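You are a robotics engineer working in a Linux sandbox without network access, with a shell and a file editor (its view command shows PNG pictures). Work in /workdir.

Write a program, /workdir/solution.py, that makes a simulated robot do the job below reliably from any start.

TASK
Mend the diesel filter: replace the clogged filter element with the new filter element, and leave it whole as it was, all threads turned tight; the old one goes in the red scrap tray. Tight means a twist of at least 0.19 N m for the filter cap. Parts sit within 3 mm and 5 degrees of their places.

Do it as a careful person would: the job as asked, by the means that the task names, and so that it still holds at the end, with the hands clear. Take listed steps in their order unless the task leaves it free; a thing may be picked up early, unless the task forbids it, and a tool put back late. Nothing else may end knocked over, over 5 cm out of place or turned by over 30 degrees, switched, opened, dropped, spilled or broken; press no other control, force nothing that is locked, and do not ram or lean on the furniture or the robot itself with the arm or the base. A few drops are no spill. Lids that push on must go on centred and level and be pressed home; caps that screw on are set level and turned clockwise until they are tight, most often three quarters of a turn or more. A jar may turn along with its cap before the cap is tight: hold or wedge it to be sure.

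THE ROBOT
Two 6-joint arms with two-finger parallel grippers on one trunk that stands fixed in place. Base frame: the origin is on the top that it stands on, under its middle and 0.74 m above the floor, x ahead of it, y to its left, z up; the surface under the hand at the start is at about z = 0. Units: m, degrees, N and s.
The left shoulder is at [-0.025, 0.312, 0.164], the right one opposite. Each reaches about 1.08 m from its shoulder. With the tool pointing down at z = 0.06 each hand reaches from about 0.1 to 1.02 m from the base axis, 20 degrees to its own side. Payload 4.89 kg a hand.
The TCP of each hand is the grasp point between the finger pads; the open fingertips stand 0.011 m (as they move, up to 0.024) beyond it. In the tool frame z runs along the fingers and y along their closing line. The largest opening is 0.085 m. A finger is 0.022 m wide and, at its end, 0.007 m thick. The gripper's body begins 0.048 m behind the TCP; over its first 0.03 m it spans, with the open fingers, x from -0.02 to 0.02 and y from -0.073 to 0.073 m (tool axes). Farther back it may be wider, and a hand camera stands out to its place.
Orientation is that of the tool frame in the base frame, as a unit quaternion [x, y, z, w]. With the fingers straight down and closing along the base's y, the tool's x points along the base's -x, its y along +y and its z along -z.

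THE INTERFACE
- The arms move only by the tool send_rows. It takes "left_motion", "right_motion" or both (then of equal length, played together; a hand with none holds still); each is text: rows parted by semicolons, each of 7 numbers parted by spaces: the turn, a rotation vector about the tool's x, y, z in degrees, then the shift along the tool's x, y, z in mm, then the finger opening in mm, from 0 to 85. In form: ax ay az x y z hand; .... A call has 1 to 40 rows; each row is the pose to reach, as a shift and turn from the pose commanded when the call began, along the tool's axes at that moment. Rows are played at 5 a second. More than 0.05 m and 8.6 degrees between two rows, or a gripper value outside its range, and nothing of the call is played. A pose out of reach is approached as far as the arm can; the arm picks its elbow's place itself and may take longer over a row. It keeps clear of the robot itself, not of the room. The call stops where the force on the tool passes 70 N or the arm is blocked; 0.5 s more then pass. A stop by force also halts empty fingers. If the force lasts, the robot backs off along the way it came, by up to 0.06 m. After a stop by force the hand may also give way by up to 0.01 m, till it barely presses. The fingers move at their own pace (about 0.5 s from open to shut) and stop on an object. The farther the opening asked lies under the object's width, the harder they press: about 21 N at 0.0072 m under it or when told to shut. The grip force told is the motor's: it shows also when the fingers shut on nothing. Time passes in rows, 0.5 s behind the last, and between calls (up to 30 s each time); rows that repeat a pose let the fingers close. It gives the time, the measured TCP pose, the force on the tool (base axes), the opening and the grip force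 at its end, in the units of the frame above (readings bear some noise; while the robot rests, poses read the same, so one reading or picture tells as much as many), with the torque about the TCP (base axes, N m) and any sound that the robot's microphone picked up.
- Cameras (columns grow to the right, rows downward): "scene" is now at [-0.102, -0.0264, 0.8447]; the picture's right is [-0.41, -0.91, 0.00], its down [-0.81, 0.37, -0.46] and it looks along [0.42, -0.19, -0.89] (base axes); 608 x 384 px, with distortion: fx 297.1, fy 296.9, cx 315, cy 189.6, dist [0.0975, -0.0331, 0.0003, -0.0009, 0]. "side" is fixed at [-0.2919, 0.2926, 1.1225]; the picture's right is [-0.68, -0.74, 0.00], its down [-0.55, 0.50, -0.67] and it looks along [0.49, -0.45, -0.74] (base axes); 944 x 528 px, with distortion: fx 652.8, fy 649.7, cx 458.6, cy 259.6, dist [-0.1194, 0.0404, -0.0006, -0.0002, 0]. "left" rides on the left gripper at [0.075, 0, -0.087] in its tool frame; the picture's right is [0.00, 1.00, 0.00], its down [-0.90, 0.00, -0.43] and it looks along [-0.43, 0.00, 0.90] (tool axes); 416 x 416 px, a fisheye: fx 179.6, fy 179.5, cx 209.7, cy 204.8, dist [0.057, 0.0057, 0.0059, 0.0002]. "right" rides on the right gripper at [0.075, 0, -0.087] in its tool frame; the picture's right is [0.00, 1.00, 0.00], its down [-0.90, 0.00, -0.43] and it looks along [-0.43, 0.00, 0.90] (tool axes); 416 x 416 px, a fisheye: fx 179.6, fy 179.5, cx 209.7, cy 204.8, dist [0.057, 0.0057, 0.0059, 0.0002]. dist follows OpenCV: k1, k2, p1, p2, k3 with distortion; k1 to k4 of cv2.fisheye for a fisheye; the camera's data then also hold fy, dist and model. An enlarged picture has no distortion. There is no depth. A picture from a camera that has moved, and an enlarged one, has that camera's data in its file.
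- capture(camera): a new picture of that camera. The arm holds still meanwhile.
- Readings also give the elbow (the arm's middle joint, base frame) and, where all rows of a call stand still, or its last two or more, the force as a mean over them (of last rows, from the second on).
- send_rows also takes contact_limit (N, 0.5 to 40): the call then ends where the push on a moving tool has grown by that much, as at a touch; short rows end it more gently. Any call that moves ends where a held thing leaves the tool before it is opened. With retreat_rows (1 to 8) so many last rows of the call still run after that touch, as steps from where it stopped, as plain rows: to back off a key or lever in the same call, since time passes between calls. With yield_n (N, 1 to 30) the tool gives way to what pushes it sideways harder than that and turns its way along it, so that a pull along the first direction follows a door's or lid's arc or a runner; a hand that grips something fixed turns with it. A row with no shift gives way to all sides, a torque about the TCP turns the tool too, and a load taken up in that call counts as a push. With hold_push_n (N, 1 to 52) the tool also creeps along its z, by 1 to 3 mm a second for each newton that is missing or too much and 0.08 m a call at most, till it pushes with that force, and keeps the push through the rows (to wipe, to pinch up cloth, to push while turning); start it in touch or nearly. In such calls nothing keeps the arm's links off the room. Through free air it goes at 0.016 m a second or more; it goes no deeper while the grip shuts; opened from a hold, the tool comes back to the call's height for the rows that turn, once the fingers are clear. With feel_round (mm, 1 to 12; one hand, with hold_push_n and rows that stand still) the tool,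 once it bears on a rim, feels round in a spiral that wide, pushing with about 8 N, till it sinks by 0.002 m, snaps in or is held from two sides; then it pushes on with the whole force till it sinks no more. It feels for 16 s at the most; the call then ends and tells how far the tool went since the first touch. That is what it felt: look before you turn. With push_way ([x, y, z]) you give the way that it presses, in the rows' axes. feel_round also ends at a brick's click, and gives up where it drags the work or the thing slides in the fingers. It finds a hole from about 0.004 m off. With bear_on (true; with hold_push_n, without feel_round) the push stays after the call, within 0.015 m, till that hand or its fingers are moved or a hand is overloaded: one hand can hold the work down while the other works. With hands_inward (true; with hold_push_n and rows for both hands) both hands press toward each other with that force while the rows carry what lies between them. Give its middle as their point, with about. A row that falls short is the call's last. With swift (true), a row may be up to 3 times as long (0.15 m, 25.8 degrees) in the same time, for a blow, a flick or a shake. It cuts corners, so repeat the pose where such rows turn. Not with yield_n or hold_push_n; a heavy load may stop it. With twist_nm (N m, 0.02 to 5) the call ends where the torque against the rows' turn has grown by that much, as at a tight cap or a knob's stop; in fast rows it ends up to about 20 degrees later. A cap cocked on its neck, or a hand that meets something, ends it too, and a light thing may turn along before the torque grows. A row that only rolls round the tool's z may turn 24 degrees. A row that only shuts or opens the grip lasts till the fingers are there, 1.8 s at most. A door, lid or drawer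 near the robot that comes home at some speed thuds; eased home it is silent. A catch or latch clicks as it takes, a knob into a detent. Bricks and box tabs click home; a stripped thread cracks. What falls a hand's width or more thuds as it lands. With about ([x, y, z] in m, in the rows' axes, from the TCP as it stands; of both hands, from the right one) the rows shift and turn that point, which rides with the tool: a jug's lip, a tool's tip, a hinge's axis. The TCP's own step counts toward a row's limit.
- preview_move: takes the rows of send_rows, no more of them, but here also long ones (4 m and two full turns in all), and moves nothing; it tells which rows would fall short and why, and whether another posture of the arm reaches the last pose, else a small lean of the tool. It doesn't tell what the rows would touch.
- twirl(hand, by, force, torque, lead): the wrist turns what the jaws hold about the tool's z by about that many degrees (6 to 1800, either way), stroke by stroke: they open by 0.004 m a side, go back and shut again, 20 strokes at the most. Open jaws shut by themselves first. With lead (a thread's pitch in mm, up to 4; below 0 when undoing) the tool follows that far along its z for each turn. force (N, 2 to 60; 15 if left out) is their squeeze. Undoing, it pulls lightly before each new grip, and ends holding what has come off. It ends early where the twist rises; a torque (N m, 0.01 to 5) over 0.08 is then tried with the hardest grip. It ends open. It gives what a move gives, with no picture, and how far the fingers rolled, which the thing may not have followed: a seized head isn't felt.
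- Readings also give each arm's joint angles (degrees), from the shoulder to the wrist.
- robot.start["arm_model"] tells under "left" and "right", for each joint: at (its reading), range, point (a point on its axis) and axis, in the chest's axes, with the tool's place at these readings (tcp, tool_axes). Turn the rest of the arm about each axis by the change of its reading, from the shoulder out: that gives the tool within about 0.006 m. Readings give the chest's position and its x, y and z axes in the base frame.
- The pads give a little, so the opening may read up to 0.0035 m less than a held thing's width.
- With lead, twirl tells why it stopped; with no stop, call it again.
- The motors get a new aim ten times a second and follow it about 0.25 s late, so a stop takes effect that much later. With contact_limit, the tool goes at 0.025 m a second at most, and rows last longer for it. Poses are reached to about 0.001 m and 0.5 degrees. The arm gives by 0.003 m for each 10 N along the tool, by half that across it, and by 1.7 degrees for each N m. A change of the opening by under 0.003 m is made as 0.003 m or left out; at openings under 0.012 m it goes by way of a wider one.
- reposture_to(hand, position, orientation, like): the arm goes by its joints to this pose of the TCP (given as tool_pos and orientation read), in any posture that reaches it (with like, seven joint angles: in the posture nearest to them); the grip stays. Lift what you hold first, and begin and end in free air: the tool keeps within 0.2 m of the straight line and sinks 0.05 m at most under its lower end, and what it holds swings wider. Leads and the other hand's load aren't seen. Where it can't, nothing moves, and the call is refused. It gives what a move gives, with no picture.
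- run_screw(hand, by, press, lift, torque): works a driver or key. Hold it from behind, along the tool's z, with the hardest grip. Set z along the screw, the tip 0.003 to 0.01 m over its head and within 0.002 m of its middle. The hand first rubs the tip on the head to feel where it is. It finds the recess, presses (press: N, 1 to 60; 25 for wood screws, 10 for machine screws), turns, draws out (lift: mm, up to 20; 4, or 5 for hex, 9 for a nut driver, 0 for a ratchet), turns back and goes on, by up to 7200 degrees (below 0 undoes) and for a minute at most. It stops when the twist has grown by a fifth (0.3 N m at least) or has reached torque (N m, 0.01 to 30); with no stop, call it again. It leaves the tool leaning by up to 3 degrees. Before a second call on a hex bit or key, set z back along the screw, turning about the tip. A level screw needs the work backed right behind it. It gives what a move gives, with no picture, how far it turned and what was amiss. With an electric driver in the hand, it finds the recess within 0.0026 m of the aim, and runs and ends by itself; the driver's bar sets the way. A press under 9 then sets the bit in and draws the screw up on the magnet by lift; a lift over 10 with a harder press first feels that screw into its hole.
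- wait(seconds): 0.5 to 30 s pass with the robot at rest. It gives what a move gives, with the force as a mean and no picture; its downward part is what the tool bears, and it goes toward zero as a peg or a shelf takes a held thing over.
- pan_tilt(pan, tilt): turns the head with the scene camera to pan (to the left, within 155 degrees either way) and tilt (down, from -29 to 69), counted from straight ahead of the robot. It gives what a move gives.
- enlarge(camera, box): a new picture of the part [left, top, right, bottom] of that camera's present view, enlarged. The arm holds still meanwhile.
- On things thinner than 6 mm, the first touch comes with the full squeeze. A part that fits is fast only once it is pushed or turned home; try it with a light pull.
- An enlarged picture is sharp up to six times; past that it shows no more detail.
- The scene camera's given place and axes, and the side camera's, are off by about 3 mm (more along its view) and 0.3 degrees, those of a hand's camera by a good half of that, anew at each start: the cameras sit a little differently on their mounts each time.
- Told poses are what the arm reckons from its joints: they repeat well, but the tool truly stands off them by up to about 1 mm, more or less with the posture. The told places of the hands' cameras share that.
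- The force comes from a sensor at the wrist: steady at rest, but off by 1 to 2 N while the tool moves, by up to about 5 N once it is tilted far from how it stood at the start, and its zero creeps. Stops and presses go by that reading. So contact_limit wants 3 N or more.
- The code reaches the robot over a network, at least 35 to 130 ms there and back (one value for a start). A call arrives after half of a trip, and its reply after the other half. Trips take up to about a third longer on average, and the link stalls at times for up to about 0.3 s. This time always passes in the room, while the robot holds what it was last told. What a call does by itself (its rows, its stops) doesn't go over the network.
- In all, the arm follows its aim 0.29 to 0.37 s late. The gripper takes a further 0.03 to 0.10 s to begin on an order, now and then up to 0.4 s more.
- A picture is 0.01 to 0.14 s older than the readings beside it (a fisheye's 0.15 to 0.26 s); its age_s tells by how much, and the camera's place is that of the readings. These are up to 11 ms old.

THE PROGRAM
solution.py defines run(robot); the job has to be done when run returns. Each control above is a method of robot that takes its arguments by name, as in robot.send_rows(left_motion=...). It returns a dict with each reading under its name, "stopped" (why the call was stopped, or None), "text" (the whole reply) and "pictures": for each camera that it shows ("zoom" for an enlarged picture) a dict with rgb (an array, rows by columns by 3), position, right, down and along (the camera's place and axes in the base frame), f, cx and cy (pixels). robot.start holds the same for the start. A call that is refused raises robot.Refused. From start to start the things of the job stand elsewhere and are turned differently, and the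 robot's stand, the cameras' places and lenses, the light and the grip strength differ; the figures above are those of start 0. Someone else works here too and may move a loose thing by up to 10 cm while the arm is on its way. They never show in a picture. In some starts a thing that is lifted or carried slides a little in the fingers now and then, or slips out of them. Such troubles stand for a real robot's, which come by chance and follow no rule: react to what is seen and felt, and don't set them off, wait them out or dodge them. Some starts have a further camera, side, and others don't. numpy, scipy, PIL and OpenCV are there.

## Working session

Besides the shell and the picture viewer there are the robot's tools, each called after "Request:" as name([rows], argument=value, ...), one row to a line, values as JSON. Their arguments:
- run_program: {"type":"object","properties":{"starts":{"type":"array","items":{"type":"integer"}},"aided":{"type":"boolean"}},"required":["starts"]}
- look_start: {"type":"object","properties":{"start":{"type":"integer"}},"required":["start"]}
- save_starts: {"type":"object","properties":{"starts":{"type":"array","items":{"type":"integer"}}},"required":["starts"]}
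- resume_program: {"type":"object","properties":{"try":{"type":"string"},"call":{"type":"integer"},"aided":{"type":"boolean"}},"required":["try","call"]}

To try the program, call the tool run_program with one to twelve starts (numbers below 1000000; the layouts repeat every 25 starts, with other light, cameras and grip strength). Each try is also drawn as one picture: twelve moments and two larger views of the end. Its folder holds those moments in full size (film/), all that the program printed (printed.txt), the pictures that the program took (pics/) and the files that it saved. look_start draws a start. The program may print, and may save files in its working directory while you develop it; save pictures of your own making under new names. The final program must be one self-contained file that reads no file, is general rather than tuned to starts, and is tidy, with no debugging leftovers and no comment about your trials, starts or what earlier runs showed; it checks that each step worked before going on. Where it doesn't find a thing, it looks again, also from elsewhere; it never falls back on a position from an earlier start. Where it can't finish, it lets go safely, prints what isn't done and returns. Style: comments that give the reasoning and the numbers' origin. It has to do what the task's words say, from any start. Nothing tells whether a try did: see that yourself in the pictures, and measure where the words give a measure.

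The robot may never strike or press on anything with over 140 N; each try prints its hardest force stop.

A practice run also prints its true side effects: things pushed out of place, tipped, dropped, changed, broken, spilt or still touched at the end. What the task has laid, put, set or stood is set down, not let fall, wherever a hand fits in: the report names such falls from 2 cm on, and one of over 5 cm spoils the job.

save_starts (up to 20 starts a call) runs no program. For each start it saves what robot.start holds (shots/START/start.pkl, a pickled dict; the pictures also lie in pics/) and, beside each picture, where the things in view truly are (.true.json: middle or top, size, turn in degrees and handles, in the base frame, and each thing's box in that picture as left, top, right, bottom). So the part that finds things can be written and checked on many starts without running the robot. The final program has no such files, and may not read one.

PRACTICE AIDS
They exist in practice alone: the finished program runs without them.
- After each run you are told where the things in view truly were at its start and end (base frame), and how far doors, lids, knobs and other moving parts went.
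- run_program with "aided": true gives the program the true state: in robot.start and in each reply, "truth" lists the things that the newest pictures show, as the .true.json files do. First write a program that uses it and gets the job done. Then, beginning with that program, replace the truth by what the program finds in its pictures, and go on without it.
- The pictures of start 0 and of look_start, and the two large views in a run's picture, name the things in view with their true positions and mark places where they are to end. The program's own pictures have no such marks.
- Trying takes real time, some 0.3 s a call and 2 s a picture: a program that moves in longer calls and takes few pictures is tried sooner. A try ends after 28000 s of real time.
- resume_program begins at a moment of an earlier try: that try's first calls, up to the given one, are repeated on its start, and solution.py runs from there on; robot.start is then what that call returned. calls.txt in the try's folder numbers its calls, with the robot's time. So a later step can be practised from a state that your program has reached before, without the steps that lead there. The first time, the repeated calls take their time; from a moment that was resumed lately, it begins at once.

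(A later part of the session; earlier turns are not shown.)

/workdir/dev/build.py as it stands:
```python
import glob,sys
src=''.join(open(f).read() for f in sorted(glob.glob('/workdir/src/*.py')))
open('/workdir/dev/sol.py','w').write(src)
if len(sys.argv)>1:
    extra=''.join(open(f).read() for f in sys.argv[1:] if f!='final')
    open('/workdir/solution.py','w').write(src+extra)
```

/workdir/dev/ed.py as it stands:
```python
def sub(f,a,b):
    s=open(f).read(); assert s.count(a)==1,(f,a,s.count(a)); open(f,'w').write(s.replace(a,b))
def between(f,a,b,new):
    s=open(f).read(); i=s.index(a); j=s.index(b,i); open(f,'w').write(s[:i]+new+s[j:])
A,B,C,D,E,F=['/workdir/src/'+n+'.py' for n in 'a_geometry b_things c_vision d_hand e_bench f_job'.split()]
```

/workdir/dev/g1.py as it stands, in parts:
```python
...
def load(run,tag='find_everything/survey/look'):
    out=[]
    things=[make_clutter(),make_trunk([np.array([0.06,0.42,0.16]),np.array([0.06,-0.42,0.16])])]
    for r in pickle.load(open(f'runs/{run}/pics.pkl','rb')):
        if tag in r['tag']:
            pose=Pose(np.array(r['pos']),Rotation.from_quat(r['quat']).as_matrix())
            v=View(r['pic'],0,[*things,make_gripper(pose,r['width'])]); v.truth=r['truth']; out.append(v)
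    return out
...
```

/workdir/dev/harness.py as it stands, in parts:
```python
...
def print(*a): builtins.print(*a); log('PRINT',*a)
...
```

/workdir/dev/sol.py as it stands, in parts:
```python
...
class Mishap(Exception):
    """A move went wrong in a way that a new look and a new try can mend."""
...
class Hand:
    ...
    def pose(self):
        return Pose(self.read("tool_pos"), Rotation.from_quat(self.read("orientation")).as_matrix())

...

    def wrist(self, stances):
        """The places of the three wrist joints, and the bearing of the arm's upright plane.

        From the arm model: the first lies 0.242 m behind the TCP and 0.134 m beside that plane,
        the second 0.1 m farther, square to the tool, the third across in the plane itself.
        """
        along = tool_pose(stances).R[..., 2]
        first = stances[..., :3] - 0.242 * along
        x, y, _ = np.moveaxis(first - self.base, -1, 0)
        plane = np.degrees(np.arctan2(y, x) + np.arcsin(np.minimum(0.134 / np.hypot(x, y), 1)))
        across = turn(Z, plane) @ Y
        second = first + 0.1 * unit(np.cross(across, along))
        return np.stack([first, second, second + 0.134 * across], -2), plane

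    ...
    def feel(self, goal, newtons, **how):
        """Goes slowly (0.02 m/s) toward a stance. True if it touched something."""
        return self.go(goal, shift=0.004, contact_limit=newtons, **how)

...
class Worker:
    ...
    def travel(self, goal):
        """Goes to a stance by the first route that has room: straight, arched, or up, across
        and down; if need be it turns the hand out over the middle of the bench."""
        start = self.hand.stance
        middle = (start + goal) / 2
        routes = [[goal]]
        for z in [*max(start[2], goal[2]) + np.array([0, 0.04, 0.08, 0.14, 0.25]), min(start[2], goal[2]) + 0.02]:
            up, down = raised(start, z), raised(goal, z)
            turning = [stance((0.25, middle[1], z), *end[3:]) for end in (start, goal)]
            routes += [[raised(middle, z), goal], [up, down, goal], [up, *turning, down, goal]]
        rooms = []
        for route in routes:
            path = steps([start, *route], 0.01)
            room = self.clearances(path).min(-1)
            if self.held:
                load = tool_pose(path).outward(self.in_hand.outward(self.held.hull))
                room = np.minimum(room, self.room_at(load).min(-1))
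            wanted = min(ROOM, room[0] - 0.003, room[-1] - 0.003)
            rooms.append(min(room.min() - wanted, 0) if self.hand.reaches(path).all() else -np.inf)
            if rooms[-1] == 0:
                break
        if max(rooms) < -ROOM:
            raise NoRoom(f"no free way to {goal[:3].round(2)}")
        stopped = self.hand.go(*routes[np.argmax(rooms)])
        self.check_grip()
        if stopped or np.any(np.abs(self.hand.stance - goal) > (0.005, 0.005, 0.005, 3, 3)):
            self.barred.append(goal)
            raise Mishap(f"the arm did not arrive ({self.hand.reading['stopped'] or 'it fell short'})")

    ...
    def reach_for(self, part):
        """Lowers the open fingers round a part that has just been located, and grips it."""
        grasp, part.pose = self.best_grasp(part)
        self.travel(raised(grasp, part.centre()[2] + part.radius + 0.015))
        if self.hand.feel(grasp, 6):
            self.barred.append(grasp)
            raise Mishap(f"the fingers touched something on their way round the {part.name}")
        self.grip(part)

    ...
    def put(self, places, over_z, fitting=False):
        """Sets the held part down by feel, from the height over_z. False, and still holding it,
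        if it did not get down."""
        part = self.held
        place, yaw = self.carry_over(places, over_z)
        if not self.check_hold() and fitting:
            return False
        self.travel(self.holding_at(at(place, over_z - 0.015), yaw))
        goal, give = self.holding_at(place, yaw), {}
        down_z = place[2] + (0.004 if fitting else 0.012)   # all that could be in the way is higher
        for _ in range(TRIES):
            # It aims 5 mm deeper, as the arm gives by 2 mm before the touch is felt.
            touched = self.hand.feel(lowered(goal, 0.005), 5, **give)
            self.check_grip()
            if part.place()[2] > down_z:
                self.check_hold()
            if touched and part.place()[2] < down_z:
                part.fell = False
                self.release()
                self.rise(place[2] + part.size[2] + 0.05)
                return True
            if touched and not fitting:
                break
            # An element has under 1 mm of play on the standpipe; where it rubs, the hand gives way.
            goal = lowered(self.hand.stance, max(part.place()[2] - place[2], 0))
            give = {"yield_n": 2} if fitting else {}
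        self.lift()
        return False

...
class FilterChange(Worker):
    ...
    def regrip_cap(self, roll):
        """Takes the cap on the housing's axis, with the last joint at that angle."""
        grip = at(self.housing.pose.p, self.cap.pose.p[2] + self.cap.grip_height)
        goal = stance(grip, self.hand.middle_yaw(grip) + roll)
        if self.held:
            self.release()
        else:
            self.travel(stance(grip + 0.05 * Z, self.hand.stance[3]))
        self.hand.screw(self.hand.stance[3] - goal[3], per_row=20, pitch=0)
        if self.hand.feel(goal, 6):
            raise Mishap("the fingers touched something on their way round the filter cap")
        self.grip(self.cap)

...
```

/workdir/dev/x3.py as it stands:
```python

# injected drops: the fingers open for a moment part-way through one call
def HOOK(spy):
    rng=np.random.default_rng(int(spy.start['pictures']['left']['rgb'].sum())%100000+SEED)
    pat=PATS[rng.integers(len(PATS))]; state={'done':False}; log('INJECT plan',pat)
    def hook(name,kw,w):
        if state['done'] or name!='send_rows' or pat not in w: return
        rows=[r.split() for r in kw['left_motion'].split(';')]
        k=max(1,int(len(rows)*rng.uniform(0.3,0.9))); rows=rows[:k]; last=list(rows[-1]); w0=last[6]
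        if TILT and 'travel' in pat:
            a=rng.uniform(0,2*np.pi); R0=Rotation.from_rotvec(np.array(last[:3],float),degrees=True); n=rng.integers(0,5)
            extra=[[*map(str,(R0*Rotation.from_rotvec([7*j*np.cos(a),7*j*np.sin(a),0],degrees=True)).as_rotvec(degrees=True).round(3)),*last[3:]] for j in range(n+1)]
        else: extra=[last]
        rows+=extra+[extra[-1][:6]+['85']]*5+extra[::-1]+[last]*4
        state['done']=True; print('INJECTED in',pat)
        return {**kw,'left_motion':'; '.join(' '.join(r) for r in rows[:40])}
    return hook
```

```bash
cd /workdir && grep -A70 "INJECTED" runs/029_start10/log.txt | grep -v "SEARCH" | cut -c1-240 | head -64; echo; grep "tighten/screw" runs/029_start18/log.txt | tail -8 | cut -c1-200; grep -h "tightened with" runs/0*/printed.txt | awk '{print $7}' | sort -n | tail -12 | tr '\n' ' '; grep -l crack runs/*/log.txt runs/*/printed.txt
```

```text
PRINT INJECTED in scrap_old_element/carry_over/travel
58 scrap_old_element/carry_over/travel/go t 134.1 [0.3301, -0.178, 0.2025] yaw 97 lean -0.2 j7 150.5 F [0.2, 0.1, 0.4] M 0.02 w 0.0352  ['heard: thud']
PRINT Trying again: the clogged element is not in the fingers.
59 let_go/release/grip t 135.8 [0.3301, -0.178, 0.2025] yaw 97 lean -0.2 j7 150.5 F [0.1, 0.0, 0.2] M 0.01 w 0.0852  
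60 let_go/rise/go t 136.7 [0.3301, -0.178, 0.2025] yaw 97 lean -0.2 j7 150.5 F [0.2, 0.4, 0.3] M 0.02 w 0.0852  
61 scrap_old_element/locate/hover/travel/go t 138.1 [0.3298, -0.1772, 0.1346] yaw 96 lean 0.2 j7 150.1 F [0.9, 0.4, 0.7] M 0.01 w 0.0848  
63 scrap_old_element/locate/survey/travel/go t 143.1 [0.3764, -0.1633, 0.2523] yaw -1 lean -0.2 j7 49.1 F [-0.4, 0.2, 0.1] M 0.0 w 0.0852  
64 scrap_old_element/locate/survey/travel/go t 146.4 [0.4205, -0.1498, 0.3599] yaw -90 lean 0.0 j7 -43.8 F [0.4, -0.1, -0.2] M 0.0 w 0.0852  
66 scrap_old_element/locate/survey/travel/go t 149.0 [0.1991, -0.0004, 0.3306] yaw -150 lean 0.1 j7 -95.7 F [0.3, 0.3, 0.6] M 0.0 w 0.0852  
68 scrap_old_element/locate/hover/travel/go t 158.3 [0.1796, -0.3467, 0.1355] yaw -151 lean -30.0 j7 -89.3 F [0.6, 1.1, 0.3] M 0.07 w 0.0852  
      EDGE scrap_old_element/locate/measure | clogged element 0.34 [ 0.1659 -0.3437  0.0425] tilt 0.0 err [-11.1   6.3  17.5] true tilt 90 0.5s
      EDGE scrap_old_element/locate/measure | clogged element 0.72 [ 0.1761 -0.3496  0.025 ] tilt 90.0 err [-0.9  0.4  0. ] true tilt 90 0.6s
      EDGE scrap_old_element/locate/measure | clogged element 0.34 [ 0.1826 -0.3669  0.025 ] tilt 90.0 err [  5.6 -16.9   0. ] true tilt 90 0.7s
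      EDGE scrap_old_element/locate/measure | clogged element 0.43 [ 0.1717 -0.3488  0.025 ] tilt 90.0 err [-5.3  1.2  0. ] true tilt 90 0.6s
      EDGE scrap_old_element/locate/measure | clogged element 0.52 [ 0.1697 -0.3522  0.025 ] tilt 90.0 err [-7.3 -2.2  0. ] true tilt 90 0.5s
      EDGE scrap_old_element/locate/measure | clogged element 0.82 [ 0.1775 -0.35    0.025 ] tilt 90.0 err [ 0.5 -0.   0. ] true tilt 90 0.3s
71 scrap_old_element/locate/hover/travel/go t 164.3 [0.1774, -0.3495, 0.1357] yaw -151 lean -30.3 j7 -89.0 F [0.7, 1.1, 0.2] M 0.06 w 0.0848  
      EDGE scrap_old_element/locate/measure | clogged element 0.36 [ 0.1684 -0.3434  0.0425] tilt 0.0 err [-8.6  6.6 17.5] true tilt 90 0.4s
      EDGE scrap_old_element/locate/measure | clogged element 0.73 [ 0.1762 -0.3498  0.025 ] tilt 90.0 err [-0.8  0.2  0. ] true tilt 90 0.6s
      EDGE scrap_old_element/locate/measure | clogged element 0.34 [ 0.1806 -0.3653  0.025 ] tilt 90.0 err [  3.6 -15.3   0. ] true tilt 90 0.6s
      EDGE scrap_old_element/locate/measure | clogged element 0.44 [ 0.1712 -0.3493  0.025 ] tilt 90.0 err [-5.8  0.7  0. ] true tilt 90 0.4s
      EDGE scrap_old_element/locate/measure | clogged element 0.49 [ 0.1698 -0.3511  0.025 ] tilt 90.0 err [-7.2 -1.1  0. ] true tilt 90 0.4s
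      EDGE scrap_old_element/locate/measure | clogged element 0.81 [ 0.1778 -0.35    0.025 ] tilt 90.0 err [0.8 0.  0. ] true tilt 90 0.2s
75 scrap_old_element/find_tray/survey/travel/go t 172.7 [0.3028, -0.091, 0.2522] yaw -50 lean -14.8 j7 1.3 F [0.4, -0.9, -0.3] M 0.0 w 0.0852  
76 scrap_old_element/find_tray/survey/travel/go t 176.2 [0.419, 0.1502, 0.3615] yaw 45 lean -0.3 j7 65.0 F [0.2, 0.0, 0.2] M 0.0 w 0.0852  
78 scrap_old_element/find_tray/survey/travel/go t 178.5 [0.3602, 0.0495, 0.3796] yaw -0 lean 0.2 j7 34.6 F [0.0, 0.5, 0.2] M 0.0 w 0.0852  
80 scrap_old_element/reach_for/travel/go t 184.8 [0.2699, -0.1601, 0.2298] yaw -111 lean -15.4 j7 -57.8 F [0.8, 0.3, 0.8] M 0.0 w 0.0848  
81 scrap_old_element/reach_for/travel/go t 188.5 [0.1862, -0.3554, 0.0891] yaw 146 lean -30.0 j7 -151.6 F [0.0, 0.8, 0.2] M 0.06 w 0.0852  
82 scrap_old_element/reach_for/feel/go t 190.2 [0.1864, -0.3554, 0.0766] yaw 146 lean -29.9 j7 -151.5 F [-0.7, 0.6, 0.2] M 0.01 w 0.0848  
83 scrap_old_element/reach_for/grip/grip t 191.9 [0.1863, -0.3553, 0.0765] yaw 146 lean -29.8 j7 -151.8 F [-0.7, 1.2, 0.4] M 0.06 w 0.0355  
PRINT Trying again: the clogged element is not in the fingers.
84 let_go/release/grip t 193.6 [0.1863, -0.3554, 0.0765] yaw 146 lean -29.8 j7 -151.8 F [-0.5, 1.2, 0.5] M 0.07 w 0.0852  
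85 let_go/rise/go t 195.5 [0.1866, -0.3559, 0.1455] yaw 146 lean -29.8 j7 -151.8 F [0.2, 1.3, -0.3] M 0.08 w 0.0852  
86 scrap_old_element/locate/hover/travel/go t 197.7 [0.1779, -0.3489, 0.1352] yaw -171 lean -30.4 j7 -111.3 F [0.4, 0.9, 0.4] M 0.08 w 0.0852  
      EDGE scrap_old_element/locate/measure | clogged element 0.40 [ 0.18   -0.3471  0.0425] tilt 0.0 err [ 3.   2.9 17.5] true tilt 90 0.5s
      EDGE scrap_old_element/locate/measure | clogged element 0.78 [ 0.1767 -0.3493  0.025 ] tilt 90.0 err [-0.3  0.7  0. ] true tilt 90 0.5s
      EDGE scrap_old_element/locate/measure | clogged element 0.38 [ 0.1605 -0.3549  0.025 ] tilt 90.0 err [-16.5  -4.9   0. ] true tilt 90 0.6s
      EDGE scrap_old_element/locate/measure | clogged element 0.42 [ 0.1665 -0.3512  0.025 ] tilt 90.0 err [-10.5  -1.2   0. ] true tilt 90 0.6s
      EDGE scrap_old_element/locate/measure | clogged element 0.80 [ 0.1774 -0.3498  0.025 ] tilt 90.0 err [0.4 0.2 0. ] true tilt 90 0.3s
      EDGE scrap_old_element/locate/measure | clogged element 0.80 [ 0.1775 -0.3498  0.025 ] tilt 90.0 err [0.5 0.2 0. ] true tilt 90 0.3s
      EDGE scrap_old_element/locate/measure | clogged element 0.80 [ 0.1775 -0.3497  0.025 ] tilt 90.0 err [0.5 0.3 0. ] true tilt 90 0.3s
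      EDGE scrap_old_element/locate/measure | clogged element 0.69 [ 0.1758 -0.3513  0.0208] tilt 71.7 err [-1.2 -1.3 -4.2] true tilt 90 1.2s
90 scrap_old_element/find_tray/survey/travel/go t 207.6 [0.2169, -0.2791, 0.2568] yaw -78 lean -14.3 j7 -12.5 F [0.5, -0.6, 0.5] M -0.02 w 0.0852  
91 scrap_old_element/find_tray/survey/travel/go t 210.7 [0.2492, -0.2196, 0.3595] yaw -0 lean 0.1 j7 61.5 F [0.1, 0.5, 0.3] M -0.01 w 0.0852  
93 scrap_old_element/find_tray/survey/travel/go t 214.1 [0.4207, -0.15, 0.3603] yaw -90 lean -0.2 j7 -43.6 F [0.1, 0.3, 0.3] M 0.0 w 0.0852  
95 scrap_old_element/reach_for/travel/go t 221.2 [0.1837, -0.3541, 0.0886] yaw 145 lean -30.2 j7 -151.7 F [-0.6, 0.9, 0.1] M 0.03 w 0.0852  
96 scrap_old_element/reach_for/feel/go t 222.7 [0.1842, -0.3538, 0.0768] yaw 146 lean -30.2 j7 -151.7 F [-0.4, 1.5, 0.3] M 0.08 w 0.0852  
97 scrap_old_element/reach_for/grip/grip t 224.4 [0.1842, -0.3538, 0.0769] yaw 146 lean -30.2 j7 -151.7 F [-0.4, 1.3, 0.3] M 0.05 w 0.0348  
PRINT Trying again: the clogged element is not in the fingers.
98 let_go/release/grip t 226.2 [0.1843, -0.3538, 0.0769] yaw 146 lean -30.2 j7 -151.7 F [-0.4, 1.6, 0.2] M 0.08 w 0.0848  
99 let_go/rise/go t 228.1 [0.1845, -0.3536, 0.146] yaw 146 lean -30.3 j7 -151.8 F [-0.6, 1.2, -0.8] M 0.03 w 0.0848  
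100 scrap_old_element/locate/hover/travel/go t 230.2 [0.1769, -0.3489, 0.1348] yaw -171 lean -30.2 j7 -111.3 F [0.5, 0.6, 0.3] M 0.05 w 0.0848  
      EDGE scrap_old_element/locate/measure | clogged element 0.40 [ 0.1734 -0.3555  0.0425] tilt 0.0 err [-3.6 -5.5 17.5] true tilt 90 0.4s
      EDGE scrap_old_element/locate/measure | clogged element 0.78 [ 0.1768 -0.3495  0.025 ] tilt 90.0 err [-0.2  0.5  0. ] true tilt 90 0.6s
      EDGE scrap_old_element/locate/measure | clogged element 0.39 [ 0.1624 -0.3552  0.025 ] tilt 90.0 err [-14.6  -5.2   0. ] true tilt 90 0.6s

193 screw_on_cap/tighten/screw t 395.1 [0.2102, -0.18, 0.1171] yaw -93 lean -0.0 j7 -29.8 F [-0.1, -0.2, -0.2] M 0.19 w 0.0612  
194 screw_on_cap/tighten/screw t 396.0 [0.2101, -0.18, 0.1171] yaw -94 lean 0.0 j7 -30.3 F [6.1, -2.8, -3.4] M 0.36 w 0.0612  
195 screw_on_cap/tighten/screw t 397.0 [0.2102, -0.18, 0.1171] yaw -94 lean -0.0 j7 -30.8 F [-6.4, 1.7, -0.1] M -0.01 w 0.0612  
196 screw_on_cap/tighten/screw t 397.9 [0.2102, -0.18, 0.1171] yaw -95 lean -0.0 j7 -31.3 F [3.6, -1.3, 0.1] M 0.3 w 0.0612  
197 screw_on_cap/tighten/screw t 398.9 [0.2101, -0.18, 0.1171] yaw -95 lean 0.1 j7 -31.7 F [5.4, -2.6, -3.7] M 0.33 w 0.0612  
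198 screw_on_cap/tighten/screw t 399.8 [0.2102, -0.18, 0.1171] yaw -96 lean -0.0 j7 -32.3 F [-5.4, 2.2, 0.3] M -0.04 w 0.0612  
199 screw_on_cap/tighten/screw t 400.7 [0.2102, -0.18, 0.1171] yaw -96 lean 0.1 j7 -32.8 F [-3.8, 1.0, 0.1] M 0.05 w 0.0612  
200 screw_on_cap/tighten/screw t 401.7 [0.2101, -0.18, 0.1171] yaw -96 lean 0.1 j7 -32.8 F [5.4, -3.2, -3.1] M 0.95 w 0.0612  
0.64 0.64 0.64 0.67 0.68 0.70 0.74 0.75 0.75 0.92 0.97 1.20 
```

View /workdir/runs/029_start10/film.png

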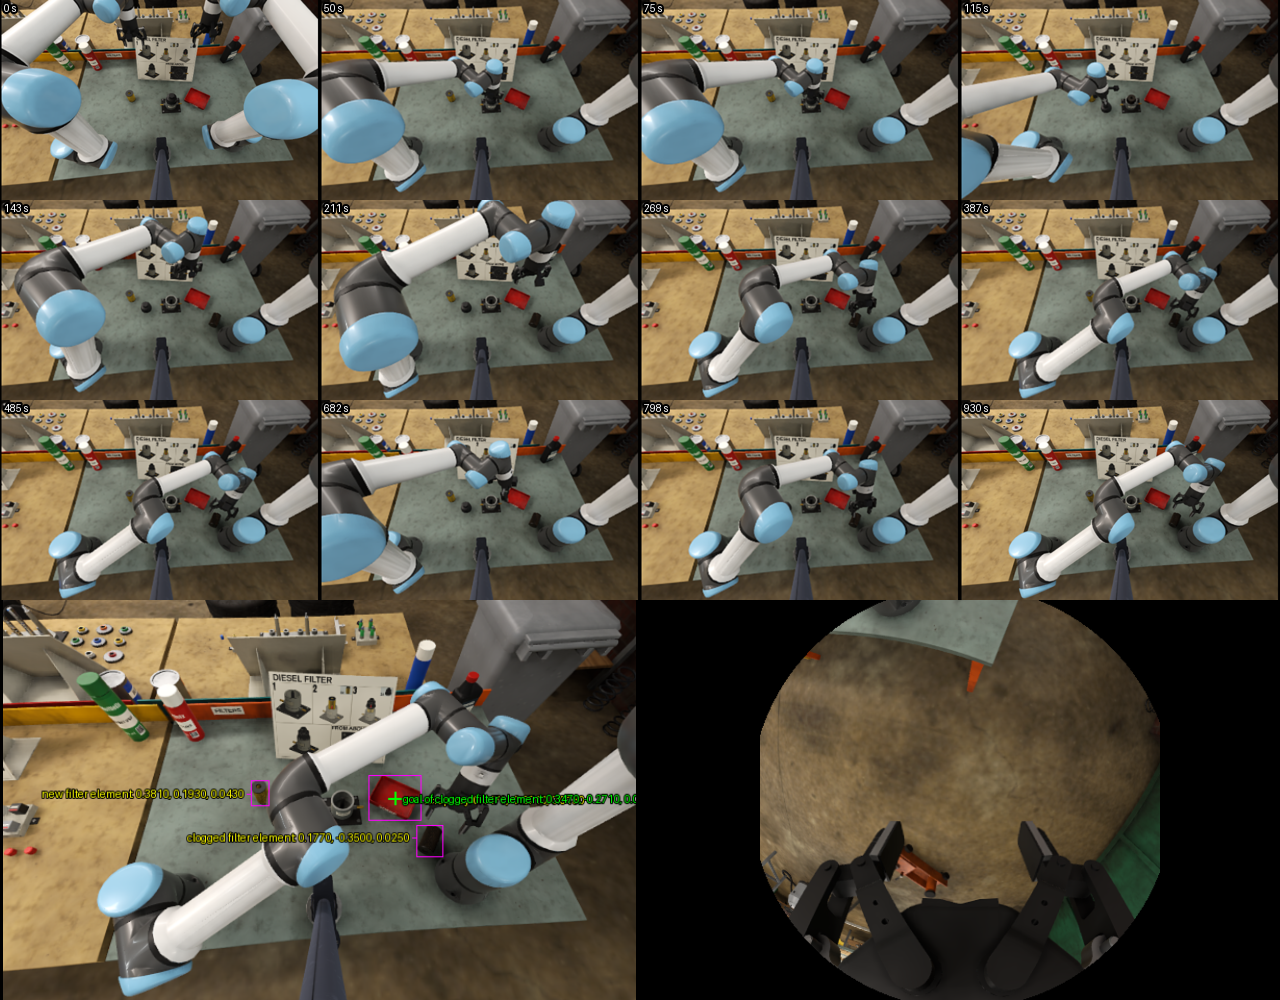

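```bash
cd /workdir && for r in $(grep -l "tightened with \(0.[7-9]\|1\.\)" runs/0*/printed.txt | cut -d/ -f2); do echo $r; grep "tighten" runs/$r/log.txt | grep "/screw" | grep -v regrip | sed 's/.*j7 \(\S*\) F \(\[.*\]\) M \(\S*\) .*/\1:\3/' | tr '\n' ' '; echo; done; for r in 028_start0 028_start2 028_start3; do echo $r; grep "tighten" runs/$r/log.txt | grep "/screw" | grep -v regrip | sed 's/.*j7 \(\S*\) F \(\[.*\]\) M \(\S*\) .*/\1:\3/' | tr '\n' ' '; echo; done; sed -n 78,86p runs/029_start10/calls.txt | cut -c1-200
cat > dev/x5.py <<'EOF'

def run(robot):
    h=Hand(robot,'left') if 'arm_model' in robot.start else None
    print(robot.start['text'][:900])
    R=Rotation.from_quat(robot.start['left_orientation']).as_matrix()
    d=R.T@np.array([0,0,-60.])
    rows='; '.join('0 0 0 %.2f %.2f %.2f 85'%tuple(d*k/6) for k in range(1,7))
    o=robot.preview_move(left_motion=rows); print({k:v for k,v in o.items() if k!='pictures'})
    o=robot.send_rows(left_motion=rows); print(o['text'][:1200])
    o=robot.preview_move(left_motion='0 0 0 0 0 -10 85'); print({k:v for k,v in o.items() if k!='pictures'})
EOF
python3 dev/build.py dev/x5.py
```

```text
013_start0
-150.0:0.06 -150.3:0.06 -149.9:0.03 -16.8:-0.22 -16.4:0.24 -17.6:0.25 -18.6:0.26 -19.5:0.27 -20.4:0.28 -21.5:0.31 -22.3:0.31 -23.4:0.33 -24.4:0.34 -25.4:0.35 -26.4:0.34 -27.4:0.34 -28.3:0.36 -29.3:0.35 -30.3:0.36 -31.2:0.34 -31.5:0.76 
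014_start1
-149.7:0.04 -150.3:0.01 -150.2:0.04 -16.7:-0.23 -16.7:0.23 -17.8:0.24 -18.9:0.25 -20.0:0.26 -20.9:0.28 -21.9:0.29 -22.8:0.31 -23.9:0.32 -24.9:0.35 -25.9:0.35 -26.9:0.34 -27.8:0.35 -28.8:0.34 -29.7:0.35 -30.8:0.34 -31.5:0.41 -31.5:1.19 
014_start13
-150.0:0.06 -150.6:0.04 -150.0:0.03 -17.6:-0.25 -17.4:0.25 -18.5:0.26 -19.6:0.28 -20.5:0.3 -21.4:0.31 -22.5:0.33 -23.5:0.33 -24.3:0.36 -25.3:0.34 -26.3:0.35 -27.3:0.33 -28.3:0.34 -29.3:0.35 -30.3:0.34 -30.6:0.69 
014_start19
-149.9:0.04 -150.0:0.04 -150.0:0.04 -18.2:-0.24 -17.8:0.23 -18.8:0.24 -20.0:0.26 -20.9:0.27 -21.8:0.3 -22.9:0.32 -23.9:0.32 -24.7:0.35 -25.7:0.33 -26.7:0.34 -27.7:0.34 -28.6:0.32 -29.6:0.35 -30.6:0.34 -31.6:0.34 -32.4:0.34 -32.9:0.88 
027_start41
-150.0:0.06 -150.2:0.03 -150.2:0.07 -19.5:-0.24 -19.5:0.0 -19.6:0.26 -20.2:0.26 -20.7:0.28 -21.2:0.27 -21.8:0.28 -22.3:0.3 -22.8:0.3 -23.3:0.3 -23.8:0.31 -24.2:0.33 -24.7:0.33 -25.1:0.33 -25.6:0.34 -26.0:0.35 -26.4:0.36 -26.8:0.36 -27.3:0.36 -28.0:0.36 -28.4:0.35 -28.8:0.36 -29.3:0.36 -30.0:0.37 -30.4:0.36 -30.8:0.35 -31.2:0.36 -31.9:0.36 -32.4:0.35 -32.8:0.35 -33.0:0.43 -33.2:0.76 
029_start11
-150.3:0.06 -149.7:0.05 -150.0:0.05 -20.1:-0.24 -19.4:0.0 -19.4:0.26 -20.1:0.27 -20.1:0.26 -20.6:0.26 -21.2:0.27 -21.7:0.28 -22.2:0.29 -22.7:0.3 -23.2:0.29 -23.7:0.31 -24.2:0.3 -24.7:0.33 -25.2:0.32 -25.6:0.33 -26.0:0.34 -26.8:0.35 -27.2:0.36 -27.6:0.38 -28.2:0.37 -28.7:0.39 -29.1:0.37 -29.7:0.37 -30.2:0.36 -30.6:0.36 -31.0:0.37 -31.7:0.37 -32.1:0.36 -32.8:0.36 -33.2:0.36 -33.3:0.45 -33.4:0.77 
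029_start18
-150.1:0.05 -150.1:0.04 -150.1:0.05 -19.0:-0.22 -18.5:0.03 -19.0:0.1 -19.5:0.05 -20.0:-0.16 -20.5:0.08 -21.1:-0.17 -21.4:0.18 -22.0:0.02 -22.4:0.24 -22.9:-0.15 -23.4:-0.07 -23.9:0.21 -24.4:0.0 -24.9:-0.17 -25.3:0.16 -25.8:-0.05 -26.3:-0.08 -26.8:0.3 -27.3:0.01 -27.8:0.0 -28.2:0.28 -28.8:0.16 -29.3:-0.12 -29.8:0.19 -30.3:0.36 -30.8:-0.01 -31.3:0.3 -31.7:0.33 -32.3:-0.04 -32.8:0.05 -32.8:0.95 
028_start0
-149.5:0.04 -149.8:0.04 -150.3:0.05 -21.4:-0.25 -19.3:-0.02 -19.4:0.21 -20.0:0.22 -20.6:0.26 -20.6:0.24 -21.2:0.25 -21.8:0.27 -22.3:0.29 -22.9:0.29 -23.4:0.28 -23.9:0.29 -24.4:0.31 -24.9:0.32 -25.4:0.33 -25.9:0.33 -26.3:0.33 -26.8:0.35 -27.2:0.35 -27.7:0.36 -28.1:0.36 -28.8:0.37 -29.2:0.38 -29.6:0.38 -30.3:0.36 -30.7:0.36 -31.1:0.35 -31.7:0.35 -32.1:0.36 -32.6:0.35 -33.2:0.36 -33.6:0.35 -34.3:0.36 -34.6:0.4 -34.6:0.57 
028_start2
-149.9:0.05 -150.5:0.06 -150.2:0.05 -16.6:-0.22 -16.6:-0.01 -16.7:0.24 -17.2:0.26 -17.8:0.25 -18.4:0.25 -18.9:0.28 -18.9:0.28 -19.6:0.29 -20.2:0.29 -20.7:0.31 -21.2:0.31 -21.7:0.3 -22.2:0.33 -22.6:0.32 -23.1:0.33 -23.6:0.33 -24.0:0.34 -24.4:0.34 -25.2:0.36 -25.6:0.36 -26.0:0.36 -26.4:0.36 -26.9:0.35 -27.4:0.35 -28.1:0.35 -28.6:0.35 -29.0:0.34 -29.4:0.35 -30.1:0.35 -30.6:0.35 -31.0:0.34 -31.1:0.55 
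028_start3
-149.5:0.04 -150.0:0.06 -150.2:0.04 -19.8:-0.24 -18.7:-0.01 -18.8:0.24 -19.3:0.26 -19.4:0.26 -19.9:0.25 -20.5:0.27 -21.0:0.28 -21.6:0.29 -22.1:0.29 -22.6:0.3 -23.1:0.31 -23.6:0.31 -24.0:0.32 -24.5:0.32 -24.9:0.33 -25.4:0.32 -25.8:0.34 -26.5:0.36 -26.9:0.35 -27.3:0.35 -28.0:0.35 -28.4:0.35 -28.8:0.33 -29.5:0.35 -29.9:0.36 -30.3:0.36 -31.0:0.36 -31.4:0.35 -31.8:0.35 -32.5:0.36 -32.8:0.43 -32.9:0.58 
78 178.5 s send_rows
79 178.6 s capture
80 184.8 s send_rows
81 188.5 s send_rows
82 190.2 s send_rows
83 191.9 s send_rows
84 193.6 s send_rows
85 195.5 s send_rows
86 197.7 s send_rows
```

Request:
resume_program(try="029_start10", call=81)

```text
start 10: the program ran to its end; ended at 190 s after 3 calls; force stops 0; side effects: df old was dropped, not set down; picture: runs/030_start10/film.png
truly, at the start (base frame, m): new filter element middle [0.381, 0.193, 0.043], turned 125.0 degrees; filter cap middle [0.31, -0.08, 0.111], turned -90.0 degrees; red scrap tray top [0.347, -0.271, 0.004], turned -124.0 degrees; leaflet middle [0.624, -0.068, 0.133], turned -97.0 degrees; scrap tray middle [0.347, -0.271, 0.013], turned -124.0 degrees; brake cleaner can middle [0.69, 0.47, 0.108], turned -112.0 degrees
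truly, at the end (base frame, m): new filter element middle [0.381, 0.193, 0.043], turned 125.0 degrees; filter cap middle [0.3, 0.09, 0.034], turned 34.0 degrees; clogged filter element middle [0.177, -0.35, 0.025], turned 55.0 degrees; red scrap tray top [0.347, -0.271, 0.004], turned -124.0 degrees; scrap tray middle [0.347, -0.271, 0.013], turned -124.0 degrees
clock: 188.5
left_tool_pos: [0.1862, -0.3556, 0.0893]
left_orientation: [0.923, -0.284, -0.247, -0.076]
left_force: [0.0, 0.8, 0.2]
left_moment: [-0.06, 0.01, 0.06]
left_gripper_width: 0.0852
left_grasp_force: 0.2
left_joint angles: [66.2, 63.7, 0.0, 27.7, 65.4, 74.7, -151.6]
left_elbow: [0.208, 0.069, 0.3519]
right_tool_pos: [-0.3074, -0.7289, 0.3803]
right_orientation: [0.986, 0.168, 0.001, 0.0]
right_force: [0.3, -0.1, 0.2]
right_moment: [0.02, 0.04, -0.01]
right_gripper_width: 0.0852
right_grasp_force: 0.0
right_joint angles: [-156.2, -4.0, 0.0, 88.9, 84.8, 90.0, 4.4]
right_elbow: [0.0899, -0.415, 0.5881]
left joints allow a turn about the tool's z of: [10.0, -130.0]
chest position: [-0.0, -0.0, 0.1641]
chest axes: [[1.0, 0.0, 0.0], [0.0, 1.0, 0.0], [0.0, 0.0, 1.0]]
head pan, tilt: [-4.6, 61.2]
{'stopped': None, 'text': "left hand would fall short: row 2, 3, 4, 5, 6 (row 2: the arm would meet the robot's body; short by 0.007 m and 0.0 degrees; no clear posture reaches the last pose from here; it does with the tool turned by [-11.0, 7.0, 8.0] degrees about the base axes)", 'left hand would fall short': "row 2, 3, 4, 5, 6 (row 2: the arm would meet the robot's body; short by 0.007 m and 0.0 degrees; no clear posture reaches the last pose from here; it does with the tool turned by [-11.0, 7.0, 8.0] degrees about the base axes)"}
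clock: 189.6
left_tool_pos: [0.1862, -0.3555, 0.0769]
left_orientation: [0.923, -0.283, -0.247, -0.076]
left_force: [-0.6, 1.3, 0.4]
left_moment: [-0.14, -0.1, 0.06]
left_gripper_width: 0.0848
left_grasp_force: 0.0
left_joint angles: [66.1, 63.8, 0.0, 29.3, 67.1, 74.6, -151.5]
left_elbow: [0.2082, 0.068, 0.3521]
left hand out of reach, approached as far as the arm can: row 2 (row 2: the arm would meet the robot's body; short by 0.007 m and 0.0 degrees)
right_tool_pos: [-0.3074, -0.7289, 0.3803]
right_orientation: [0.986, 0.168, 0.001, 0.0]
right_force: [0.4, 0.0, 0.3]
right_moment: [0.01, 0.06, -0.01]
right_gripper_width: 0.0852
right_grasp_force: 0.1
right_joint angles: [-156.2, -4.0, 0.0, 88.9, 84.8, 90.0, 4.4]
right_elbow: [0.0899, -0.415, 0.5881]
left joints allow a turn about the tool's z of: [20.0, -210.0]
chest position: [-0.0, -0.0, 0.1641]
chest axes: [[1.0, 0.0, 0.0], [0.0, 1.0, 0.0], [0.0, 0.0, 1.0]]
head pan, tilt: [-4.6, 61.2]
{'stopped': None, 'text': 'every row is in reach', 'every row is in reach': ''}
```

```bash
cd /workdir && export OMP_NUM_THREADS=1 && python3 - <<'EOF'
import pickle,glob
for f in sorted(glob.glob('runs/02[5-7]*/pics.pkl')):
    D=pickle.load(open(f,'rb')); seq=[]
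    for r in D:
        for t in r['truth'] or []:
            if t['name']=='filter cap' and t['centre'][2]>0.1 and t['centre'][2]<0.125:
                k=(t['centre'][2],t.get('turn',t.get('yaw')))
                if not seq or seq[-1]!=k: seq.append(k)
    print(f[5:-9],seq)
print(t)
EOF
```

```text
025_start0 [(0.111, -90.0), (0.118, 45.0), (0.111, 44.0)]
025_start15 [(0.111, -90.0), (0.118, -12.0), (0.111, -13.0)]
025_start16 [(0.111, -90.0)]
025_start17 [(0.111, -90.0), (0.118, 133.0), (0.111, 132.0)]
025_start18 [(0.111, -90.0), (0.118, 40.0), (0.111, 39.0)]
025_start19 [(0.111, -90.0), (0.118, 76.0), (0.111, 74.0)]
025_start26 [(0.111, -90.0), (0.118, 29.0), (0.118, -24.0), (0.111, -27.0)]
025_start28 [(0.111, -90.0), (0.118, -113.0), (0.111, -114.0)]
025_start29 [(0.111, -90.0)]
025_start31 [(0.111, -90.0), (0.118, 163.0), (0.111, 162.0)]
025_start5 [(0.111, -90.0)]
025_start9 [(0.111, -90.0)]
026_start16 [(0.111, -90.0)]
026_start29 [(0.111, -90.0)]
026_start5 [(0.111, -90.0)]
026_start9 [(0.111, -90.0)]
027_start16 [(0.111, -90.0)]
027_start29 [(0.111, -90.0)]
027_start33 [(0.111, -90.0), (0.118, 104.0), (0.111, 102.0)]
027_start34 [(0.111, -90.0), (0.118, 9.0), (0.111, 7.0)]
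027_start35 [(0.111, -90.0), (0.118, -168.0), (0.111, -170.0)]
027_start36 [(0.111, -90.0), (0.118, 29.0), (0.111, 28.0)]
027_start37 [(0.111, -90.0), (0.118, 41.0), (0.111, 40.0)]
027_start39 [(0.111, -90.0), (0.118, 121.0), (0.111, 121.0)]
027_start40 [(0.111, -90.0), (0.118, -20.0), (0.111, -22.0)]
027_start41 [(0.111, -90.0), (0.118, 32.0), (0.118, -26.0), (0.111, -29.0)]
027_start5 [(0.111, -90.0)]
027_start9 [(0.111, -90.0), (0.118, -109.0), (0.111, -110.0)]
{'name': 'leaflet', 'centre': [0.608, -0.273, 0.133], 'size': [0.42, 0.193, 0.265], 'yaw': -89.0, 'tilt': 0, 'foot_top_z': [0.0, 0.265]}
```

```bash
cd /workdir && export OMP_NUM_THREADS=1 && PYTHONPATH=dev python3 - <<'EOF'
from ed import *
sub(D,'''    def wrist(self, stances):
''','''    def is_at(self, goal):
        return np.all(np.abs(self.stance - goal) < (0.005, 0.005, 0.005, 3, 3))

    def wrist(self, stances):
''')
sub(E,'''        if stopped or np.any(np.abs(self.hand.stance - goal) > (0.005, 0.005, 0.005, 3, 3)):
''','''        if stopped or not self.hand.is_at(goal):
''')
sub(E,'''        if self.hand.feel(grasp, 6):
            self.barred.append(grasp)
            raise Mishap(f"the fingers touched something on their way round the {part.name}")
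''','''        if self.hand.feel(grasp, 6) or not self.hand.is_at(grasp):
            self.barred.append(grasp)
            raise Mishap(f"the fingers did not get round the {part.name}")
''')
sub(E,'''            if touched and not fitting:
                break
''','''            if not touched and self.hand.pose.p[2] > goal[2]:
                self.barred.append(goal)   # the arm keeps clear of the robot's own body
                break
            if touched and not fitting:
                break
''')
sub(F,'''            raise Mishap("the fingers touched something on their way round the filter cap")''','''            raise Mishap("the fingers did not get round the filter cap")''')
EOF
cat > dev/p.py <<'EOF'

SEED=1; TILT=True
PATS=['scrap_old_element/carry_over/travel','fit_new_element/fit/put/carry_over/travel','fit_new_element/fit/put/carry_over/travel','scrap_old_element/carry_over/travel','fit_new_element/fit/put/travel']
EOF
python3 dev/build.py dev/harness.py dev/x3.py dev/p.py; for r in 029_start6 029_start11 029_start18 029_start12; do echo $r; grep -A400 INJECTED runs/$r/log.txt | grep "^[0-9]* scrap" | grep "grip/grip\|release\|draw_clear/feel" | cut -c1-150; done
```

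```text
029_start6
68 scrap_old_element/reach_for/best_grasp/draw_clear/feel/go t 156.1 [0.3504, -0.317, 0.0635] yaw 0 lean -0.2 j7 59.0 F [-0.3, 0.5, 1.4] M 0.0 w 0.085
69 scrap_old_element/reach_for/best_grasp/draw_clear/feel/go t 159.0 [0.3504, -0.2764, 0.0638] yaw 0 lean -0.2 j7 57.4 F [0.3, -0.6, -0.1] M 0.0 w 0.0
78 scrap_old_element/reach_for/best_grasp/best_grasp/draw_clear/feel/go t 180.6 [0.3324, -0.3127, 0.0633] yaw 60 lean 0.1 j7 119.8 F [-0.2, 0.6, 0.9] 
79 scrap_old_element/reach_for/best_grasp/best_grasp/draw_clear/feel/go t 183.8 [0.2974, -0.2923, 0.0637] yaw 60 lean -0.0 j7 121.4 F [0.6, 0.4, -0.6]
88 scrap_old_element/reach_for/best_grasp/best_grasp/best_grasp/draw_clear/feel/go t 199.7 [0.3269, -0.3101, 0.0635] yaw 60 lean 0.3 j7 119.7 F [-0.8,
89 scrap_old_element/reach_for/best_grasp/best_grasp/best_grasp/draw_clear/feel/go t 202.9 [0.2918, -0.2896, 0.0635] yaw 60 lean 0.3 j7 121.3 F [0.5, 
99 scrap_old_element/reach_for/grip/grip t 226.7 [0.3296, -0.3071, 0.0342] yaw -58 lean -29.7 j7 2.0 F [0.1, -0.9, 1.8] M 0.02 w 0.0488  
107 scrap_old_element/set_aside/put/release/grip t 247.1 [0.423, 0.2353, 0.0514] yaw -57 lean 60.1 j7 -18.1 F [-1.7, 2.2, 0.5] M -0.04 w 0.0852  
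119 scrap_old_element/reach_for/grip/grip t 272.0 [0.4201, 0.2399, 0.081] yaw -147 lean 0.0 j7 -140.1 F [-0.5, 0.7, 0.6] M 0.02 w 0.0492  
128 scrap_old_element/put/release/grip t 292.1 [0.3346, -0.329, 0.0853] yaw -150 lean -0.8 j7 -90.2 F [-0.4, 0.7, 0.0] M 0.01 w 0.0852  
029_start11
72 scrap_old_element/reach_for/grip/grip t 168.1 [0.4634, -0.1926, 0.0323] yaw -46 lean -0.0 j7 0.3 F [0.1, 0.1, 1.5] M 0.02 w 0.0487  
80 scrap_old_element/set_aside/put/release/grip t 188.0 [0.4461, 0.1843, 0.0327] yaw -45 lean -1.4 j7 -30.7 F [0.7, 0.1, -0.1] M 0.0 w 0.0848  
92 scrap_old_element/reach_for/grip/grip t 218.8 [0.4423, 0.1883, 0.0305] yaw -44 lean -30.1 j7 -37.6 F [0.6, -0.4, 1.8] M 0.03 w 0.0487  
100 scrap_old_element/set_aside/put/release/grip t 238.4 [0.48, 0.0835, 0.0548] yaw -84 lean 59.4 j7 -26.5 F [-0.2, -3.4, -2.2] M -0.08 w 0.0851  
112 scrap_old_element/reach_for/grip/grip t 267.9 [0.4789, 0.0897, 0.0815] yaw -4 lean -0.2 j7 20.0 F [-0.3, -1.0, 0.6] M 0.01 w 0.0501  
121 scrap_old_element/put/release/grip t 286.1 [0.3119, -0.3831, 0.0855] yaw -4 lean 0.1 j7 59.8 F [0.4, -0.3, 1.6] M 0.02 w 0.0848  
029_start18
71 scrap_old_element/reach_for/best_grasp/draw_clear/feel/go t 163.5 [0.3869, -0.2628, 0.0533] yaw 75 lean -0.4 j7 129.4 F [1.2, -0.8, 0.2] M 0.02 w 0
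72 scrap_old_element/reach_for/best_grasp/draw_clear/feel/go t 166.6 [0.3485, -0.253, 0.0547] yaw 75 lean -0.3 j7 131.4 F [2.1, -1.9, 3.7] M -0.01 w 0
81 scrap_old_element/reach_for/grip/grip t 185.0 [0.3777, -0.2678, 0.0307] yaw 88 lean -30.2 j7 151.5 F [-1.3, 0.1, 0.9] M -0.09 w 0.0493  
89 scrap_old_element/set_aside/put/release/grip t 204.4 [0.4507, 0.1254, 0.0529] yaw 88 lean 59.7 j7 72.8 F [3.6, 0.8, -0.5] M -0.44 w 0.0853  
102 scrap_old_element/reach_for/grip/grip t 230.9 [0.4506, 0.1196, 0.0806] yaw -152 lean -0.3 j7 -130.4 F [-0.3, 0.2, 1.0] M 0.0 w 0.05  
111 scrap_old_element/put/release/grip t 250.9 [0.2438, -0.3788, 0.0847] yaw -148 lean -0.2 j7 -80.0 F [0.7, -0.5, 0.6] M 0.01 w 0.0853  
029_start12
70 scrap_old_element/reach_for/grip/grip t 168.5 [0.1623, -0.2917, 0.0476] yaw 17 lean -0.2 j7 88.2 F [1.1, 0.1, 1.3] M -0.01 w 0.0492  
78 scrap_old_element/set_aside/put/release/grip t 188.3 [0.3627, -0.2682, 0.0586] yaw 34 lean 60.0 j7 59.1 F [1.2, 0.0, -1.3] M -0.11 w 0.0853  
86 scrap_old_element/reach_for/grip/grip t 206.8 [0.3701, -0.2634, 0.0815] yaw 34 lean -0.2 j7 89.8 F [-0.7, 0.6, 1.8] M 0.0 w 0.0496  
95 scrap_old_element/put/release/grip t 223.7 [0.1854, -0.2467, 0.0855] yaw 32 lean 0.6 j7 99.8 F [0.0, 0.1, 0.6] M -0.03 w 0.0853  
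```

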